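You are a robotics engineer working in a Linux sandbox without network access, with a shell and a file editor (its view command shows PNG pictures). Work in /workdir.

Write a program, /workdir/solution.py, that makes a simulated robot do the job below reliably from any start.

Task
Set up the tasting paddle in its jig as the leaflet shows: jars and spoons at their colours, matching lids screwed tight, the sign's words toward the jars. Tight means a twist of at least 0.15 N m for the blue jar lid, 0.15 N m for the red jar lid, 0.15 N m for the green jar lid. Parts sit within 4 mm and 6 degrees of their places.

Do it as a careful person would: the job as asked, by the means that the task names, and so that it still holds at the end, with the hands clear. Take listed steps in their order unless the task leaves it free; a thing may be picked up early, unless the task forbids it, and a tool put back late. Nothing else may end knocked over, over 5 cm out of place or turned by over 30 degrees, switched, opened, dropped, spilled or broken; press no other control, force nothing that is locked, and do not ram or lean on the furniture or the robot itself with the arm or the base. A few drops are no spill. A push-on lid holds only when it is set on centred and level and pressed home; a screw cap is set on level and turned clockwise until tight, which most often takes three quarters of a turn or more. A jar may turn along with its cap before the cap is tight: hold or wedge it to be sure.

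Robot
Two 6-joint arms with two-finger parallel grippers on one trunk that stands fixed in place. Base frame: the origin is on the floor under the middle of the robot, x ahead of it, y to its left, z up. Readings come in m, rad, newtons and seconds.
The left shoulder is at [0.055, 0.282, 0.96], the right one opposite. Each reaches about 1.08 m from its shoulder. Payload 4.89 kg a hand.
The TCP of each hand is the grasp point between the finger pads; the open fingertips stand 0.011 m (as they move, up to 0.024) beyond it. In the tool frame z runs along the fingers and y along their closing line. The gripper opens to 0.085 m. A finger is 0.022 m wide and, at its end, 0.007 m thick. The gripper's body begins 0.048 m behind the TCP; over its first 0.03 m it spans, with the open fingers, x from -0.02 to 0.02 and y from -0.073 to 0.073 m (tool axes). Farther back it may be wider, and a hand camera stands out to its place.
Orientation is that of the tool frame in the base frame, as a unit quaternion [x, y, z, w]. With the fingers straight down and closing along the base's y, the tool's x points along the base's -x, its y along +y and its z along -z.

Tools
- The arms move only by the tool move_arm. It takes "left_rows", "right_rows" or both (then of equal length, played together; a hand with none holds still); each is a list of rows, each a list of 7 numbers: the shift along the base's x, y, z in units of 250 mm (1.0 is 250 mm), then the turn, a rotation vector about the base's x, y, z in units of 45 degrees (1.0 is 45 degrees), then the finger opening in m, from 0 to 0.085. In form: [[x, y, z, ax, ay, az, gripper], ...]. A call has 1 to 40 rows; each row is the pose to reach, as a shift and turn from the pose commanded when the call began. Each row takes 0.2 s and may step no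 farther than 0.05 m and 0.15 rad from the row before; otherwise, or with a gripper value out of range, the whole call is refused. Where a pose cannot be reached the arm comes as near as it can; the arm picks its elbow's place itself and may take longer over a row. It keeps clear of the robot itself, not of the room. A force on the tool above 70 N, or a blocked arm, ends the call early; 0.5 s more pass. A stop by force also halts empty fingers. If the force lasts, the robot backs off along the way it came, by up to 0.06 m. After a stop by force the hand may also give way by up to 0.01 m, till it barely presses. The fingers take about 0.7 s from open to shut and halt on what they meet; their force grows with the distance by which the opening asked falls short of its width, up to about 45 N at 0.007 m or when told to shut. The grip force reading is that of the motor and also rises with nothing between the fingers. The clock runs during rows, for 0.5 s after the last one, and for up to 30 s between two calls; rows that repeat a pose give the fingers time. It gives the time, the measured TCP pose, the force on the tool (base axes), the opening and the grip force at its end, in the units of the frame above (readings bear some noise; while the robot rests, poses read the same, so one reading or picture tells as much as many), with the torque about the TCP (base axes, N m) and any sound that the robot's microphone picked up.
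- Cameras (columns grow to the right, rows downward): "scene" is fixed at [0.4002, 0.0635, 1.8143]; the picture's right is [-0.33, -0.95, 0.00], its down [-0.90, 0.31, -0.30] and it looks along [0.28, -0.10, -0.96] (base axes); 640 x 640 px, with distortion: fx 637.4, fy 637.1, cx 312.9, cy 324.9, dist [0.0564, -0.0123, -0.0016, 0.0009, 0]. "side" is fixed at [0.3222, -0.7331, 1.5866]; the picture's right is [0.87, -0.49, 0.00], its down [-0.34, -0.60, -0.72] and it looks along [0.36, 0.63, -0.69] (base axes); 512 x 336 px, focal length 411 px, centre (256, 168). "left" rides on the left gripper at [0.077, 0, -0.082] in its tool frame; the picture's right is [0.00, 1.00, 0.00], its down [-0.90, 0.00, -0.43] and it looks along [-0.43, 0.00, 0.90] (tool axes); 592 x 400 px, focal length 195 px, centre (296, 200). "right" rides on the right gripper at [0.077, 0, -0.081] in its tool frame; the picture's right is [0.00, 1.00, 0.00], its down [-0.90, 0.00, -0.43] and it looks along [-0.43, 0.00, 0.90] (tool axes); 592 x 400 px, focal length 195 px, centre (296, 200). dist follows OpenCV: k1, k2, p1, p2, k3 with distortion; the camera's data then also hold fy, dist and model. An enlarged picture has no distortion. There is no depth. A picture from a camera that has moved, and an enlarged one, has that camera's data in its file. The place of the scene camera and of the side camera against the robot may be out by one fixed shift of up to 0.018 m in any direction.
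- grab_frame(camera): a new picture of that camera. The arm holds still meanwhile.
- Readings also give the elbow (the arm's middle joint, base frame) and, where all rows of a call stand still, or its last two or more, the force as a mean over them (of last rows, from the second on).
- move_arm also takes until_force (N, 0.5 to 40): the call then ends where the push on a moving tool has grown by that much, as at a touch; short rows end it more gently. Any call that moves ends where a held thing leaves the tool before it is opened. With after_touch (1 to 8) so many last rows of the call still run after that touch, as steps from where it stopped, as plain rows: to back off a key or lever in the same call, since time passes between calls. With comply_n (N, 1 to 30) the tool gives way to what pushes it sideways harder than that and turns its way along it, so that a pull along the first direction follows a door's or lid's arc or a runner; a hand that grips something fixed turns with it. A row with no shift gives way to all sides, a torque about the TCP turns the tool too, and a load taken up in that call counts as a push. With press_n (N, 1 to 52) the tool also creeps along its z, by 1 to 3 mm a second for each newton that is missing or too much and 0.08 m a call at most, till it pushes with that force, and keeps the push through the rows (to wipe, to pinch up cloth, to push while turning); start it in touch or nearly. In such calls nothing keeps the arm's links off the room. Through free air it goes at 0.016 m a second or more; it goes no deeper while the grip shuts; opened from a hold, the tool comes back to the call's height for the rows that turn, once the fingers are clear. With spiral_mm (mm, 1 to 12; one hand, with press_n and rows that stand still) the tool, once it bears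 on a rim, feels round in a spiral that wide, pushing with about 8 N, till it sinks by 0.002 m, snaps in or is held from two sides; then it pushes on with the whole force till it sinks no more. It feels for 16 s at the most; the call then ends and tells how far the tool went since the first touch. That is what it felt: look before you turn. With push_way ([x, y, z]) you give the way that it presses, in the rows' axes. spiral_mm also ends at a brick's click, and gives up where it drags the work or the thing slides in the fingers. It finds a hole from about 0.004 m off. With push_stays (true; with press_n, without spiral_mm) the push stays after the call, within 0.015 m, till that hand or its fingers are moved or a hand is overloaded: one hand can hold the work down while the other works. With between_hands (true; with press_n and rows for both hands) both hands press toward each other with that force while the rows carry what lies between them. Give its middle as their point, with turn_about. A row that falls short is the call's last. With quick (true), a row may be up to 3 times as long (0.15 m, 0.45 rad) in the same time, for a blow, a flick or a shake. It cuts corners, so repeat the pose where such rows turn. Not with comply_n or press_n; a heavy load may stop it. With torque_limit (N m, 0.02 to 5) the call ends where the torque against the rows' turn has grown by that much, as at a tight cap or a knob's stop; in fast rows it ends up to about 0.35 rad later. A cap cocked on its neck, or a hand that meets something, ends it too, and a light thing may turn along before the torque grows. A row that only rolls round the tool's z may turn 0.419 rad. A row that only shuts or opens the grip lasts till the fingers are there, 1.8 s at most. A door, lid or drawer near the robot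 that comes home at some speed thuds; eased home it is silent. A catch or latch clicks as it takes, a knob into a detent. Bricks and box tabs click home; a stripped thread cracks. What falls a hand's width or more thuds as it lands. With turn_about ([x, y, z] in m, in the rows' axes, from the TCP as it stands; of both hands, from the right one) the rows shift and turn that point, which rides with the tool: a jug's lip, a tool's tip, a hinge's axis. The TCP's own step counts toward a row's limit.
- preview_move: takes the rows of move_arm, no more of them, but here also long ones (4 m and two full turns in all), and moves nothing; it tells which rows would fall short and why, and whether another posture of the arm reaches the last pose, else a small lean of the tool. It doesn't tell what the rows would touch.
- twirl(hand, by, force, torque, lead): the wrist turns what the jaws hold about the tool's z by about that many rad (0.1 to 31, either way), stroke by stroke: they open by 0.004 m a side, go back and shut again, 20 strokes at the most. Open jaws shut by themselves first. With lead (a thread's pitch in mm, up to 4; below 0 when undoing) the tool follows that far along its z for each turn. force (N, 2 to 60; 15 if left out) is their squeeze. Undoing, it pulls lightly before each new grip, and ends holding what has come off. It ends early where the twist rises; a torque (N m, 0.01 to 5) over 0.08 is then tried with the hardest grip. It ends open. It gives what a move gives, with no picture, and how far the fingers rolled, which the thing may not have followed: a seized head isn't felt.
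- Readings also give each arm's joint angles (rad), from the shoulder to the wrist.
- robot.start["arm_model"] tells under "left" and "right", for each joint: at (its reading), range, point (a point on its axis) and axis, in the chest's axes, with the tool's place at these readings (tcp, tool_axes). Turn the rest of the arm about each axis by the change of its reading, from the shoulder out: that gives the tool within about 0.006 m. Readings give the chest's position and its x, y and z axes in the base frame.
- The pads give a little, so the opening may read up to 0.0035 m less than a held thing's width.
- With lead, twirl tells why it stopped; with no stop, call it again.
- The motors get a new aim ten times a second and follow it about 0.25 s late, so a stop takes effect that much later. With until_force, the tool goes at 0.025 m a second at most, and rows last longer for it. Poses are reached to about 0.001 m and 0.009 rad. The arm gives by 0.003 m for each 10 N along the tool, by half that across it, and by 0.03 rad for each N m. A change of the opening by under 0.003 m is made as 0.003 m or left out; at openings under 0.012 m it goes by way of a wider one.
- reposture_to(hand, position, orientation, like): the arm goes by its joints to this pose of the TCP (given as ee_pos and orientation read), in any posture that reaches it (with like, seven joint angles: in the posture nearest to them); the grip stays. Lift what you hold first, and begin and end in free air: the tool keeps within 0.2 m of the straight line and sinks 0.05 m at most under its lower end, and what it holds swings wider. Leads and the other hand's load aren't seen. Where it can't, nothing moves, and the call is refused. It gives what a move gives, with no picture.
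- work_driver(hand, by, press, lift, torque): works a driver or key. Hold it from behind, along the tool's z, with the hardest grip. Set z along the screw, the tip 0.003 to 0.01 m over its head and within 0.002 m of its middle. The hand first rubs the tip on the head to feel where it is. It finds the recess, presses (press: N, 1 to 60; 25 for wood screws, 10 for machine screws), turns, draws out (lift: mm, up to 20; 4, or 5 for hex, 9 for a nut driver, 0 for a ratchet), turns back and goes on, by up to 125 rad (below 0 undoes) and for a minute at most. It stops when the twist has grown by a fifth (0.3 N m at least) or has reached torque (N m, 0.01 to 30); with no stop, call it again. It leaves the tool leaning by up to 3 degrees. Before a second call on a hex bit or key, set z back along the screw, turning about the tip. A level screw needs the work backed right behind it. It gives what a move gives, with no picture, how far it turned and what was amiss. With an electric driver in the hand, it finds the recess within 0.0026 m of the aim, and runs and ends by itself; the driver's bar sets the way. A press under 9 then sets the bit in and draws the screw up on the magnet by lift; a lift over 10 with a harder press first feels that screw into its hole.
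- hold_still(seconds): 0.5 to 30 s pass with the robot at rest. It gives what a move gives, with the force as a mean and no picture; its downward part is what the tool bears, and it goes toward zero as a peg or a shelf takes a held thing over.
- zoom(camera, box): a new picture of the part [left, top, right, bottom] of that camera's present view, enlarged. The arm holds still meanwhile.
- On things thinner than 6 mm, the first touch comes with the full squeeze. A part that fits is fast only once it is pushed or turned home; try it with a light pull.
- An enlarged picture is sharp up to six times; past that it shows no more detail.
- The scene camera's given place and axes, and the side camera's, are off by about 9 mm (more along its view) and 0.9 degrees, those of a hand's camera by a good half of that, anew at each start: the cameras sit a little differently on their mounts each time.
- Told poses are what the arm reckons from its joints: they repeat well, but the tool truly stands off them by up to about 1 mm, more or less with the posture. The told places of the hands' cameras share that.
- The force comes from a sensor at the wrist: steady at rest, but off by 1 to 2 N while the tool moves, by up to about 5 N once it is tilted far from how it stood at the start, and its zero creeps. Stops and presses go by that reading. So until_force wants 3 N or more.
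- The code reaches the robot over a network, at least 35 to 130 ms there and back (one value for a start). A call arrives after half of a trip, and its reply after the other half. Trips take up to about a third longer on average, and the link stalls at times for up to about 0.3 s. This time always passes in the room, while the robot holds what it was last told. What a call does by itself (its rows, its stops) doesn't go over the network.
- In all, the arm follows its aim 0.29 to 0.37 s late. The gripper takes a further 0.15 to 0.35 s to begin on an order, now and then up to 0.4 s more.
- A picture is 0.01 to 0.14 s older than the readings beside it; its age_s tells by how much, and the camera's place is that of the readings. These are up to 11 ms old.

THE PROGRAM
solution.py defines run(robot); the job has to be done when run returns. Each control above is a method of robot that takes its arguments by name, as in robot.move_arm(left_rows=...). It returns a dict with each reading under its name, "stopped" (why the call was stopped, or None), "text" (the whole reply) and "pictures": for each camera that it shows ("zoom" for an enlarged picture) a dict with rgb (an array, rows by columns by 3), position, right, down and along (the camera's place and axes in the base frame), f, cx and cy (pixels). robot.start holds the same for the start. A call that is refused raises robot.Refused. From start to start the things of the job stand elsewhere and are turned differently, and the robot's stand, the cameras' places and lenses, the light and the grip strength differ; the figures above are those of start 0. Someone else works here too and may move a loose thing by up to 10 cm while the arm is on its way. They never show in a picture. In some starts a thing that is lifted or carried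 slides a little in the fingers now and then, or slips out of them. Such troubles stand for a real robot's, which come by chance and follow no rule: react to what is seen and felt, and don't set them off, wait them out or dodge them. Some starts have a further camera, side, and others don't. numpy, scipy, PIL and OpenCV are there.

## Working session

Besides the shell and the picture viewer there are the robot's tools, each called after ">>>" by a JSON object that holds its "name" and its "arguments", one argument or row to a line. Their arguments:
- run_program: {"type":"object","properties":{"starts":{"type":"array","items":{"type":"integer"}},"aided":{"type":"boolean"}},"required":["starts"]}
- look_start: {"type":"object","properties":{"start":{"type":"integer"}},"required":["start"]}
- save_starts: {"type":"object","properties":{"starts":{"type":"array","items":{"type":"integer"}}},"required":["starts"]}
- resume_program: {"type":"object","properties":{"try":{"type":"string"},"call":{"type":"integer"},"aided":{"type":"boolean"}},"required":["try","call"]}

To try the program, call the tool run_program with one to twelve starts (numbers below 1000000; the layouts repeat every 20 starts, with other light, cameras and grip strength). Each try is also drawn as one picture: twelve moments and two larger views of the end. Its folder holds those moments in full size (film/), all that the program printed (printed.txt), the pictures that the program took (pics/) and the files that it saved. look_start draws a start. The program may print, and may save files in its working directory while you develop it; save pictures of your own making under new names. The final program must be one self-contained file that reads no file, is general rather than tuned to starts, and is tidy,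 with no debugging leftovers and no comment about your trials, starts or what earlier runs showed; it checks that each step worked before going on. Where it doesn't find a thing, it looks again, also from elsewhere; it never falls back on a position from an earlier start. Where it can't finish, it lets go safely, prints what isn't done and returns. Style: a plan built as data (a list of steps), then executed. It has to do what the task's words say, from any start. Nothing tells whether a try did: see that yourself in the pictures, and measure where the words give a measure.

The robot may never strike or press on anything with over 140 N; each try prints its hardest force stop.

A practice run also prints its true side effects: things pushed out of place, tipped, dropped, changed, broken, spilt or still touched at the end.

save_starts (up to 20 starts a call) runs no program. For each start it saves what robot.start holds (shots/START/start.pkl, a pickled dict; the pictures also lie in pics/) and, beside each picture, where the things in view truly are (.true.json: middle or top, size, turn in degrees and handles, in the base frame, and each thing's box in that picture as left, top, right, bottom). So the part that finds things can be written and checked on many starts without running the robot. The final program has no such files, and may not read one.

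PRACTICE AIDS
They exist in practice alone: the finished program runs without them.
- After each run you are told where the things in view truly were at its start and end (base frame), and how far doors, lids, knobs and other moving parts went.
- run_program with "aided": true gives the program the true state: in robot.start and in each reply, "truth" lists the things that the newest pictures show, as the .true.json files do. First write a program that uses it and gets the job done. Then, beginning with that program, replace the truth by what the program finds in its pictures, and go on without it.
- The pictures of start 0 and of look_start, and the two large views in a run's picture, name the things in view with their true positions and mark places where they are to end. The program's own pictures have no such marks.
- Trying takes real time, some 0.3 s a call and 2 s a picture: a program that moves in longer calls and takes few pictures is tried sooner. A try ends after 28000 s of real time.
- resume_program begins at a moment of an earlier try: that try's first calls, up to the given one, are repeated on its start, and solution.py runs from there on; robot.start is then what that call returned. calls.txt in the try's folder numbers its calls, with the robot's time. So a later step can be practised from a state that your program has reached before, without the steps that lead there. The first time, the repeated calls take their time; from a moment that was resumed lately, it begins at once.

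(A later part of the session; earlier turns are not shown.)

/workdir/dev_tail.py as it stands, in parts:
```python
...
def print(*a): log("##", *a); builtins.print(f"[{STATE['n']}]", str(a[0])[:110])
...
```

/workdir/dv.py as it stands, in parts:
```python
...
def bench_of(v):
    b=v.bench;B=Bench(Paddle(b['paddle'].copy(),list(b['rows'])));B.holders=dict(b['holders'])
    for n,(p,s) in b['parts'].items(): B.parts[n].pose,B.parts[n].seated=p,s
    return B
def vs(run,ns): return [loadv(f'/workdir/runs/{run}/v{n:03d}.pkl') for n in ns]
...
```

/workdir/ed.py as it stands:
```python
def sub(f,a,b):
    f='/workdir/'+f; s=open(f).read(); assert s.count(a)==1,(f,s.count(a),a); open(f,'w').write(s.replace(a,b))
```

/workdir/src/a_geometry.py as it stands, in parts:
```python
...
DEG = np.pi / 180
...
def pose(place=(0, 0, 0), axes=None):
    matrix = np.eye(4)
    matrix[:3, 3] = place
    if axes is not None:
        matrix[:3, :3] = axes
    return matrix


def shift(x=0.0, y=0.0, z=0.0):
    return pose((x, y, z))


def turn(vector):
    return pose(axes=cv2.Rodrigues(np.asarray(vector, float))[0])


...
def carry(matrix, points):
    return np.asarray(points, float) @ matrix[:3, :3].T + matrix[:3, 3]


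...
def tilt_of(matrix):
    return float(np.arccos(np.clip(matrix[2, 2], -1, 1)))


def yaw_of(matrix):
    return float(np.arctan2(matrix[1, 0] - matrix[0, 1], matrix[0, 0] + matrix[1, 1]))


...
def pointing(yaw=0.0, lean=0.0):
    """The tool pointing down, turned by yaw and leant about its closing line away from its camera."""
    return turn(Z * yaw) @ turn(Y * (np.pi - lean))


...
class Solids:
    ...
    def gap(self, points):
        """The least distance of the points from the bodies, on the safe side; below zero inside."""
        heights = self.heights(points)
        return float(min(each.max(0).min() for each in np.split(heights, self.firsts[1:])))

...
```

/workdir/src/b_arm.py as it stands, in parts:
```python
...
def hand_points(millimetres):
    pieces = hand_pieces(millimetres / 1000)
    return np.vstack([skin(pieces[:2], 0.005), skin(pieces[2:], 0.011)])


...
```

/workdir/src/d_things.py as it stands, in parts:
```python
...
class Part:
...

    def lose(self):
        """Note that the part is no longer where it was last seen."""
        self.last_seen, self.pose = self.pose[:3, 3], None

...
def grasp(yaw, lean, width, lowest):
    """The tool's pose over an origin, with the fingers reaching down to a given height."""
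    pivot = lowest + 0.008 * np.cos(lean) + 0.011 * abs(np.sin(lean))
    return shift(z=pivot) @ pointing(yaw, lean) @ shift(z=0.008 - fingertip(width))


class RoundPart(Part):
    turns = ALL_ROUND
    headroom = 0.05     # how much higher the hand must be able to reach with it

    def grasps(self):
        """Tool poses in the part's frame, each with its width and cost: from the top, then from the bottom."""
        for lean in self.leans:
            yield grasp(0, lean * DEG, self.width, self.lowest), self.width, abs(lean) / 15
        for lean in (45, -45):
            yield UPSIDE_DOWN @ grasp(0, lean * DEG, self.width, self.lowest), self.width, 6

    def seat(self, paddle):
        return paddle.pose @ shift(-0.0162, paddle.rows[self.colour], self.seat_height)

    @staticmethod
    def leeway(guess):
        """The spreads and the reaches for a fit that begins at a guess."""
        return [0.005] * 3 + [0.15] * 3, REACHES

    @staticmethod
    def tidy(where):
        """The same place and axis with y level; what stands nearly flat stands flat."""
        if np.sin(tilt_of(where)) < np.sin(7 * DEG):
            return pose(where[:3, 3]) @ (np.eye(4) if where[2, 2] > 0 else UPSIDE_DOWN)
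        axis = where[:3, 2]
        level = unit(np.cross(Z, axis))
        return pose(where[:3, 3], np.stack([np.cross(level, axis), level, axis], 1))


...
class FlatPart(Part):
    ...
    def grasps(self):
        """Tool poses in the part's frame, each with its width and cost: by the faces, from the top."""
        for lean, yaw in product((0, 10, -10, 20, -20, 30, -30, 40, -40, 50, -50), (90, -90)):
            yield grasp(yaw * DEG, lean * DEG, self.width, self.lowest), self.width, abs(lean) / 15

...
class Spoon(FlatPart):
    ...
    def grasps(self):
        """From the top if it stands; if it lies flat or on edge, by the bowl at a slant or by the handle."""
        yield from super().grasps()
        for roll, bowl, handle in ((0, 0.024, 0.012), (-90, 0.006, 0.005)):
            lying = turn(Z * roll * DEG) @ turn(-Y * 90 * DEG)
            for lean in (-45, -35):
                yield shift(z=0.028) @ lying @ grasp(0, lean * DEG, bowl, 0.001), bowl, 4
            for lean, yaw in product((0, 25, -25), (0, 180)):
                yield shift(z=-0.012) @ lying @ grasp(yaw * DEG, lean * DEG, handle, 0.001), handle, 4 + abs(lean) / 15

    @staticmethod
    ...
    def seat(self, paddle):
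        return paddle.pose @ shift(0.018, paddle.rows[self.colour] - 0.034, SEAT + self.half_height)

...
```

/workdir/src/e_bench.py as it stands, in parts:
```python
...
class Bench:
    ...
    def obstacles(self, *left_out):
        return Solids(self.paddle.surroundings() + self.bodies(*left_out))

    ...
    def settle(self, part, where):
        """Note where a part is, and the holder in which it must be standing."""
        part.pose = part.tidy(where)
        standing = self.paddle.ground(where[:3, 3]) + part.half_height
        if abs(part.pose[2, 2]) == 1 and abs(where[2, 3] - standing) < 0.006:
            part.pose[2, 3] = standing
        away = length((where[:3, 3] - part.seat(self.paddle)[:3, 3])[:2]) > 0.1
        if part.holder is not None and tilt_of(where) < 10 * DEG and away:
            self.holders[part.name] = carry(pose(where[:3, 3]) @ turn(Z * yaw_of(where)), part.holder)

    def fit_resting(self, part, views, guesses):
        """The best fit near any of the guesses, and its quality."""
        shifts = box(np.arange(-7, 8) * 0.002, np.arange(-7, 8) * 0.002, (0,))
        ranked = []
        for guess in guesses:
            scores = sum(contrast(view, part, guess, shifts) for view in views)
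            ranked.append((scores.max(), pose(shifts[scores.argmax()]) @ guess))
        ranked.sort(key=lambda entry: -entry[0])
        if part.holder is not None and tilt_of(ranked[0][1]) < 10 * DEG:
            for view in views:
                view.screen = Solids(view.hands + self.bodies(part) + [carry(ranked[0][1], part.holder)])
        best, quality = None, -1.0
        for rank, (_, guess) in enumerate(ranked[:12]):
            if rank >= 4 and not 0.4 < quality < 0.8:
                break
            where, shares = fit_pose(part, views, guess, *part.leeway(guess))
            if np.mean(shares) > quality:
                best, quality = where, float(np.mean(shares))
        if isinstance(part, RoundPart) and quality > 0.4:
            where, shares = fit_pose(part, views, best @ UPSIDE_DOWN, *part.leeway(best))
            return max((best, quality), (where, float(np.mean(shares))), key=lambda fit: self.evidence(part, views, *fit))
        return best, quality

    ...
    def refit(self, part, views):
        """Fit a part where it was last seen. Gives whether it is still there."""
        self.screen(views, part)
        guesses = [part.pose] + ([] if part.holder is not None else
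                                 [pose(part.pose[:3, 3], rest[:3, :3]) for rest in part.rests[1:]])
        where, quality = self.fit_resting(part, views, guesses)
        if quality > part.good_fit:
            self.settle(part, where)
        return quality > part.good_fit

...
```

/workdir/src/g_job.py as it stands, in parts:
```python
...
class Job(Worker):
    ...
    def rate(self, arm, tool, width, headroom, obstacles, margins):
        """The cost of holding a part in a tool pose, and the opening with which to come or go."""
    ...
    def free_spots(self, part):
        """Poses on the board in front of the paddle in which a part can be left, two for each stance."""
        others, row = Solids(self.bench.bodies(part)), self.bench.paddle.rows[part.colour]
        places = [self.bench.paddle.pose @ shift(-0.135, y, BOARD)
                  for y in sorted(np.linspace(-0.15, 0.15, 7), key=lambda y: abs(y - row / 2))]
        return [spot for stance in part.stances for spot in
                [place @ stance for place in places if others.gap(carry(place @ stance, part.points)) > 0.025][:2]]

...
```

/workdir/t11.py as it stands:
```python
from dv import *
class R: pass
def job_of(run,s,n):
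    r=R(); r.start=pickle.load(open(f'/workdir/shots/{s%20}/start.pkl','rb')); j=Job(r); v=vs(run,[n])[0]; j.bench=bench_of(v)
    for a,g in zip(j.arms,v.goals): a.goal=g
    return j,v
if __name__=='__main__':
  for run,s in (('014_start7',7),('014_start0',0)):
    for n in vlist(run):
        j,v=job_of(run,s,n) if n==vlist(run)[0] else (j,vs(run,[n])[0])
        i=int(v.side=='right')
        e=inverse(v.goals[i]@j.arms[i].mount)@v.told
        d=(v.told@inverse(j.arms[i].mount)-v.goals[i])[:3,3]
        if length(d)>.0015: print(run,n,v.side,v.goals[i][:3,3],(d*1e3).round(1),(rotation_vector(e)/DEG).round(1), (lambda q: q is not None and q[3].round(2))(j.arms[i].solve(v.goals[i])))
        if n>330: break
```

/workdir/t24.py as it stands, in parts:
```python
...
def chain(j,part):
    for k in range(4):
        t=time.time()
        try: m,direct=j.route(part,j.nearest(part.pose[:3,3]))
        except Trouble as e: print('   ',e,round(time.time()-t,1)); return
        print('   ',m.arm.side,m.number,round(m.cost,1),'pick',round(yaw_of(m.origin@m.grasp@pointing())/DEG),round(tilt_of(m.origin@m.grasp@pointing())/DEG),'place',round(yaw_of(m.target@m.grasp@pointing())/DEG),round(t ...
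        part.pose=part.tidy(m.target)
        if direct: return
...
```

```bash
cd /workdir && grep -v -E "anchor|stroke|follow|witness|calib|at sign" runs/022_start28/log.txt | cut -c1-150 | head -80
```

```text
[348 680]   at red spoon [ 0.713 -0.125  0.798] err [ 0.3 -0.5  0.6] tilt 2.4/3
[348 680] route red spoon right no 0 lean 0 pick yaw 90 place yaw 90 open 0.024 direct
[352 689]   last look [0.88]
[358 716] LAY red spoon True
[367 736]   at green spoon [ 0.713 -0.184  0.798] err [ 0.3 -0.3  0.7] tilt 2.5/3
[367 736] route green spoon right no 1 lean 0 pick yaw -90 place yaw -90 open 0.024 direct
[371 742]   last look [1.]
[377 762] LAY green spoon True
[385 776]   at blue spoon [ 0.713 -0.244  0.798] err [ 0.  -0.3  1. ] tilt 2.2/3
[385 776] route blue spoon right no 1 lean 0 pick yaw -89 place yaw -90 open 0.024 direct
[389 783]   last look [0.88]
[394 792] CHAOS drop blue spoon [ 0.7118 -0.2443  0.8883]
[397 796] ## blue spoon: the right arm was stopped on its way: the held thing left the tool (chaos)
[406 813]   at blue spoon [ 0.756 -0.204  0.757] err [ 1.   0.6 -0.6] tilt 100.3/101
[406 813]   at red spoon [ 0.616 -0.187  0.751] err [ 0.8 -1.4 -0.2] tilt 89.6/90
[412 823]   at blue spoon [ 0.755 -0.205  0.757] err [ 0.2  0.4 -0.7] tilt 100.7/101
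[412 823] route blue spoon right no 26 lean 115 pick yaw 51 place yaw -90 open 0.022 relay [0.5244 0.1244 0.7516] [ 0. -1.  0.]
[416 832]   last look [0.94]
[425 857]   ! move_arm {'until_force': 5} stopped in row 17 (right hand): the force on the tool changed by as much as  
[425 857]   lowered True [0.3 0.3 0.2] [ 0.  -1.4  1.7]
[435 875]   at blue spoon [0.523 0.125 0.752] err [-1.2 -0.8  0.9] tilt 89.7/90
[435 875] route blue spoon left no 23 lean 55 pick yaw -86 place yaw 0 open 0.042 direct
[439 886]   last look [0.92]
[441 891]   ! move_arm {'until_force': 4} stopped in row 9 (left hand): the force on the tool changed by as much as w  
[443 895]   ! move_arm {} stopped in row 2 (left hand): the held thing left the tool; the commanded p  
[445 899] ## blue spoon: the fingers did not close on it
[451 909]   at blue spoon [0.529 0.128 0.752] err [-1.2 -0.2  1.1] tilt 89.6/90
[451 909] route blue spoon left no 22 lean 45 pick yaw -77 place yaw 0 open 0.042 direct
[454 918]   last look [0.93]
[456 924]   ! move_arm {'until_force': 4} stopped in row 8 (left hand): the force on the tool changed by as much as w  
[458 926]   ! move_arm {} stopped in row 2 (left hand): the held thing left the tool; the commanded p  
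[460 930] ## blue spoon: the fingers did not close on it
[466 940]   at blue spoon [0.545 0.134 0.751] err [-0.7 -0.2  0.5] tilt 88.8/90
[466 940] route blue spoon left no 24 lean 90 pick yaw -72 place yaw -90 open 0.03 relay [0.5244 0.1244 0.7516] [ 0. -1.  0.]
[470 950]   last look [0.93]
[472 956]   ! move_arm {'until_force': 4} stopped in row 8 (left hand): the force on the tool changed by as much as w  
[478 967]   ! move_arm {'until_force': 5} stopped in row 18 (left hand): the force on the tool changed by as much as   
[478 967]   lowered True [-0.3  0.5 -0.3] [0.4 0.3 1.2]
[486 979]   at blue spoon [0.522 0.124 0.752] err [-1.8 -0.8  0.9] tilt 89.7/90
[486 979] route blue spoon left no 23 lean 55 pick yaw -88 place yaw 0 open 0.042 direct
[491 991]   last look [0.95]
[493 997]   ! move_arm {'until_force': 4} stopped in row 8 (left hand): the force on the tool changed by as much as w  
[497 1004] ## blue spoon: the fingers did not close on it
[497 1004] ## NOT DONE blue spoon the fingers did not close on it
[505 1018]   at red spoon [ 0.616 -0.187  0.75 ] err [ 0.5 -1.2 -0.6] tilt 88.8/90
[505 1018] route red spoon right no 23 lean 55 pick yaw -82 place yaw 0 open 0.042 direct
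[509 1026]   last look [0.95]
[511 1032]   ! move_arm {'until_force': 4} stopped in row 8 (right hand): the force on the tool changed by as much as   
[515 1039] ## red spoon: the fingers did not close on it
[521 1052]   at red spoon [ 0.624 -0.184  0.75 ] err [ 0.6 -0.5 -0.9] tilt 89.0/90
[521 1052] route red spoon right no 22 lean 45 pick yaw -81 place yaw 0 open 0.042 direct
[524 1058]   last look [0.95]
[526 1064]   ! move_arm {'until_force': 4} stopped in row 8 (right hand): the force on the tool changed by as much as   
[530 1071] ## red spoon: the fingers did not close on it
[537 1085]   at red spoon [ 0.632 -0.181  0.75 ] err [ 0.4 -0.7 -0.6] tilt 89.0/90
[537 1085] route red spoon right no 23 lean 55 pick yaw -77 place yaw 0 open 0.042 direct
[540 1091]   last look [0.95]
[542 1096]   ! move_arm {'until_force': 4} stopped in row 8 (right hand): the force on the tool changed by as much as   
[544 1100]   ! move_arm {} stopped in row 2 (right hand): the held thing left the tool; the commanded   
[546 1103] ## red spoon: the fingers did not close on it
[552 1116]   at red spoon [ 0.639 -0.177  0.751] err [-0.  -0.6 -0.4] tilt 89.1/90
[552 1116] route red spoon right no 22 lean 45 pick yaw -73 place yaw 0 open 0.042 direct
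[555 1123]   last look [0.98]
[557 1128]   ! move_arm {'until_force': 4} stopped in row 8 (right hand): the force on the tool changed by as much as   
[561 1136] ## red spoon: the fingers did not close on it
[567 1148]   at red spoon [ 0.646 -0.172  0.751] err [ 0.4 -1.2 -0.2] tilt 89.2/90
[567 1148] route red spoon right no 23 lean 55 pick yaw -67 place yaw 0 open 0.042 direct
[570 1154]   last look [0.95]
[572 1160]   ! move_arm {'until_force': 4} stopped in row 9 (right hand): the force on the tool changed by as much as   
[576 1167] ## red spoon: the fingers did not close on it
[582 1179]   at red spoon [ 0.649 -0.17   0.75 ] err [ 0.9 -1.  -0.9] tilt 89.1/90
[582 1179] route red spoon right no 22 lean 45 pick yaw -65 place yaw 0 open 0.042 direct
[585 1185]   last look [0.95]
[587 1190]   ! move_arm {'until_force': 4} stopped in row 9 (right hand): the force on the tool changed by as much as   
[597 1212]   held red spoon shift [ 0.9 -1.6 -0.6] rot [ 0.7  0.3 -0.3] [0.677 0.039 0.838] err [ 0.7 -1.6  1.9] tilt 0.8/1 [0.93 0.88]
[601 1222]   ! move_arm {'until_force': 5} stopped in row 15 (right hand): the held thing left the tool; the commanded  
[601 1222] ## red spoon: it slipped out of the fingers
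[604 1227] ## NOT DONE red spoon it slipped out of the fingers
[610 1235]   at blue spoon [0.527 0.126 0.751] err [ 0.2 -1.1  0.5] tilt 89.4/90
[610 1235]   at green spoon [ 0.493 -0.067  0.752] err [ 0.3 -0.2  1.5] tilt 89.9/90
```

```bash
cd /workdir && cat > t37.py <<'EOF'
from t11 import *
j,v=job_of('022_start28',28,505); B=j.bench; part=B.parts['red spoon']; ob=B.obstacles(part); seat=part.seat(B.paddle)
for lean in (45,50,55,60):
  for c in (.015,):
    g=grasp(0,-lean*DEG,.012,-.002); a=lean*DEG
    z=c+.008*np.sin(a)-.011*np.cos(a)
    T=shift(z=z)@turn(-Y*np.pi/2)@g
    print(lean,round(z,4),'pick gap',round(ob.gap(carry(part.pose@shift(x=-.003)@T,hand_points(30))),4),[[round(ob.gap(carry(shift(z=up)@seat@T,hand_points(k)))*1e3,1) for k in (12,22)] for up in (0,.003,.006,.009)])
j,v=job_of('022_start28',28,622); B=j.bench; part=B.parts['green spoon']; ob=B.obstacles(part); print(part.pose, [len(j.free_spots(part))])
for k,(tool,w,c) in enumerate(part.grasps()):
    if 22<=k<30: T=part.pose@tool; print(k,round(yaw_of(T@pointing())/DEG),round(ob.gap(carry(T,hand_points(12))),4),[np.round(j.rate(a,T,w,.12,ob,(.009,.005))[0],1) for a in j.arms])
EOF
python t37.py; tail -5 runs/022_start28/log.txt | cut -c1-150
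```

```text
45 0.0129 pick gap 0.0006 [[-0.8, -0.7], [2.2, -0.2], [3.4, 2.8], [5.6, 4.1]]
50 0.0141 pick gap 0.0005 [[1.0, -1.0], [2.6, 1.4], [4.2, 2.5], [5.5, 5.5]]
55 0.0152 pick gap 0.0005 [[1.9, 0.0], [2.8, 1.1], [4.7, 4.0], [6.9, 7.0]]
60 0.0164 pick gap 0.0004 [[1.6, 0.4], [4.0, 2.7], [5.5, 5.7], [8.5, 8.7]]
[[ 0.4709 -0.1714 -0.8654  0.4933]
 [-0.8114  0.3009 -0.5011 -0.0672]
 [ 0.3463  0.9381  0.0026  0.7515]
 [ 0.      0.      0.      1.    ]] [8]
22 -88 -0.0323 [np.float64(inf), np.float64(inf)]
23 -101 -0.0327 [np.float64(inf), np.float64(inf)]
24 -150 -0.0329 [np.float64(inf), np.float64(inf)]
25 30 -0.0328 [np.float64(inf), np.float64(inf)]
26 175 -0.033 [np.float64(inf), np.float64(inf)]
27 66 -0.033 [np.float64(inf), np.float64(inf)]
28 -114 -0.0328 [np.float64(inf), np.float64(inf)]
29 -5 -0.033 [np.float64(inf), np.float64(inf)]
[610 1235]   at green spoon [ 0.493 -0.067  0.752] err [ 0.3 -0.2  1.5] tilt 89.9/90
[622 1257]   at green spoon [ 0.493 -0.067  0.75 ] err [ 0.4 -0.5  0.1] tilt 90.1/90
[622 1257] ## green spoon: there is no way to take it
[622 1257] ## NOT DONE green spoon there is no way to take it
[624 1262] real 685 cpu 29
```

```bash
cd /workdir && python - <<'EOF'
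from ed import sub
sub('src/d_things.py','''        """From the top if it stands; if it lies flat or on edge, by the bowl at a slant or by the handle."""
        yield from super().grasps()
        for roll, bowl, handle in ((0, 0.024, 0.012), (-90, 0.006, 0.005)):
            lying = turn(Z * roll * DEG) @ turn(-Y * 90 * DEG)
            for lean in (-45, -35):
                yield shift(z=0.028) @ lying @ grasp(0, lean * DEG, bowl, 0.001), bowl, 4
            for lean, yaw in product((0, 25, -25), (0, 180)):
                yield shift(z=-0.012) @ lying @ grasp(yaw * DEG, lean * DEG, handle, 0.001), handle, 4 + abs(lean) / 15
''','''        """From the top if it stands. Flat or on edge: at a slant by the neck, or by the handle to lay it elsewhere."""
        yield from super().grasps()
        for roll, width, neck in ((0, 0.012, 0.0175), (-90, 0.005, 0.028)):
            lying = turn(Z * roll * DEG) @ turn(-Y * 90 * DEG)
            for lean in (-58, -45):
                yield shift(z=neck) @ lying @ grasp(0, lean * DEG, width, 0.001), width, 4
            for lean, yaw in product((0, 25, -25), (0, 180)):
                yield shift(z=-0.012) @ lying @ grasp(yaw * DEG, lean * DEG, width, 0.001), width, 4 + abs(lean) / 15
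''')
sub('src/e_bench.py','''        guesses = [part.pose] + ([] if part.holder is not None else
                                 [pose(part.pose[:3, 3], rest[:3, :3]) for rest in part.rests[1:]])
''','''        rests = [] if part.stands_in_slot(part.pose) else part.rests[1:]
        guesses = [part.pose] + [pose(part.pose[:3, 3], rest[:3, :3]) for rest in rests]
''')
sub('src/e_bench.py','''        if part.holder is not None and tilt_of(where) < 10 * DEG and away:''','''        if part.stands_in_slot(where) and away:''')
sub('src/e_bench.py','''        if part.holder is not None and tilt_of(ranked[0][1]) < 10 * DEG:''','''        if part.stands_in_slot(ranked[0][1]):''')
sub('src/d_things.py','''    def lose(self):''','''    def stands_in_slot(self, where):
        return self.holder is not None and tilt_of(where) < 10 * DEG

    def lose(self):''')
sub('src/d_things.py','''    @staticmethod
    def leeway(guess):
        """Little for one that stands in a slot, much for one that has fallen."""
        if tilt_of(guess) < 10 * DEG:''','''    def leeway(self, guess):
        """Little for one that stands in a slot, much for one that has fallen."""
        if self.stands_in_slot(guess):''')
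EOF
cat > t37.py <<'EOF'
from t11 import *
from t24 import chain
j,v=job_of('022_start28',28,505); B=j.bench; part=B.parts['red spoon']; ob=B.obstacles(part); seat=part.seat(B.paddle)
for k,(T,w,c) in enumerate(part.grasps()):
    if k in (22,23,30,31): print(k,[round(ob.gap(carry(seat@T,hand_points(round(1000*w)+m)))*1e3,1) for m in (0,10)],[np.round(j.rate(a,seat@T,w,.12,ob,(.005,))[0],1) for a in j.arms])
chain(j,part)
V=vs('022_start28',[619,622]); B=bench_of(V[1]); part=B.parts['green spoon']; print(B.refit(part,V),part.pose[2,:3])
j.bench=B; chain(j,part)
EOF
sed -i 's/^for run,s in ((.018_start27.,7),(.018_start28.,8)):/for run,s in ((("018_start27",7),("018_start28",8)) if __name__=="__main__" else ()):/' t24.py; python t37.py; python t24.py | grep -A3 spoon | grep -v "^--" | head -30
```

```text
22 [2.1, 0.6] [np.float64(inf), np.float64(inf)]
23 [1.3, 0.7] [np.float64(inf), np.float64(inf)]
30 [10.9, 10.8] [np.float64(0.5), np.float64(0.9)]
31 [10.1, 10.0] [np.float64(0.5), np.float64(inf)]
    there is no way to take it 2.3
True [-0.9977  0.0673 -0.0023]
    there is no way to take it 2.2
018_start27 blue spoon [ 0.83 -0.2   0.75] [ 1. -0.  0.]
    there is no way to take it 2.3
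018_start27 blue spoon [ 0.83 -0.2   0.75] [0.5 0.9 0. ]
    there is no way to take it 2.3
018_start27 blue spoon [ 0.83 -0.2   0.75] [-1.  0.  0.]
    there is no way to take it 2.2
018_start27 blue spoon [ 0.83 -0.2   0.75] [-0. -1.  0.]
    there is no way to take it 2.4
018_start28 green jar [0.53 0.32 0.77] [1. 0. 0.]
    left 9 3.7 pick 0 35 place 0 55 [ 0.644 -0.003  0.784] [0. 0. 1.] True 0.3 s
018_start28 blue spoon [ 0.63 -0.15  0.75] [1. 0. 0.]
    there is no way to take it 2.4
018_start28 blue spoon [ 0.63 -0.15  0.75] [0.5 0.9 0. ]
    there is no way to take it 3.0
018_start28 blue spoon [ 0.63 -0.15  0.75] [-1. -0.  0.]
    there is no way to take it 2.8
018_start28 blue spoon [ 0.63 -0.15  0.75] [ 0. -1.  0.]
    there is no way to take it 3.2
```

```bash
cd /workdir; ls; wc -l src/*.py; cat build.sh
```

```text
build.sh
chaos.py
dev_head.py
dev_tail.py
dv.py
e1.py
e2.py
e3.py
e4.py
ed.py
explib.py
kin.py
lg.sh
pics
runs
shots
solution.py
src
src_018
start0
t1.py
t10.py
t11.py
t12.py
t13.py
t14.py
t15.py
t16.py
t16r.py
t17.py
t18.py
t19.py
t1b.py
t2.py
t20.py
t21.py
t22.py
t23.py
t24.py
t25.py
t26.py
t27.py
t28.py
t29.py
t3.py
t30.py
t31.py
t32.py
t33.py
t34.py
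t35.py
t36.py
t37.py
t3b.py
t4.py
t5.py
t6.py
t7.py
t8.py
t9.py
tmp
tr.py
vis.py
x1.py
x2.py
  130 src/a_geometry.py
  181 src/b_arm.py
  207 src/c_view.py
  296 src/d_things.py
  195 src/e_bench.py
  182 src/f_moves.py
  381 src/g_job.py
   37 src/h_plan.py
 1609 total
#!/bin/bash
cd /workdir
if [ "$1" = final ]; then cat src/*.py > solution.py; else cat src/*.py dev_tail.py $1 > solution.py; fi
python -c "import ast;ast.parse(open('solution.py').read())" && wc -l solution.py
```

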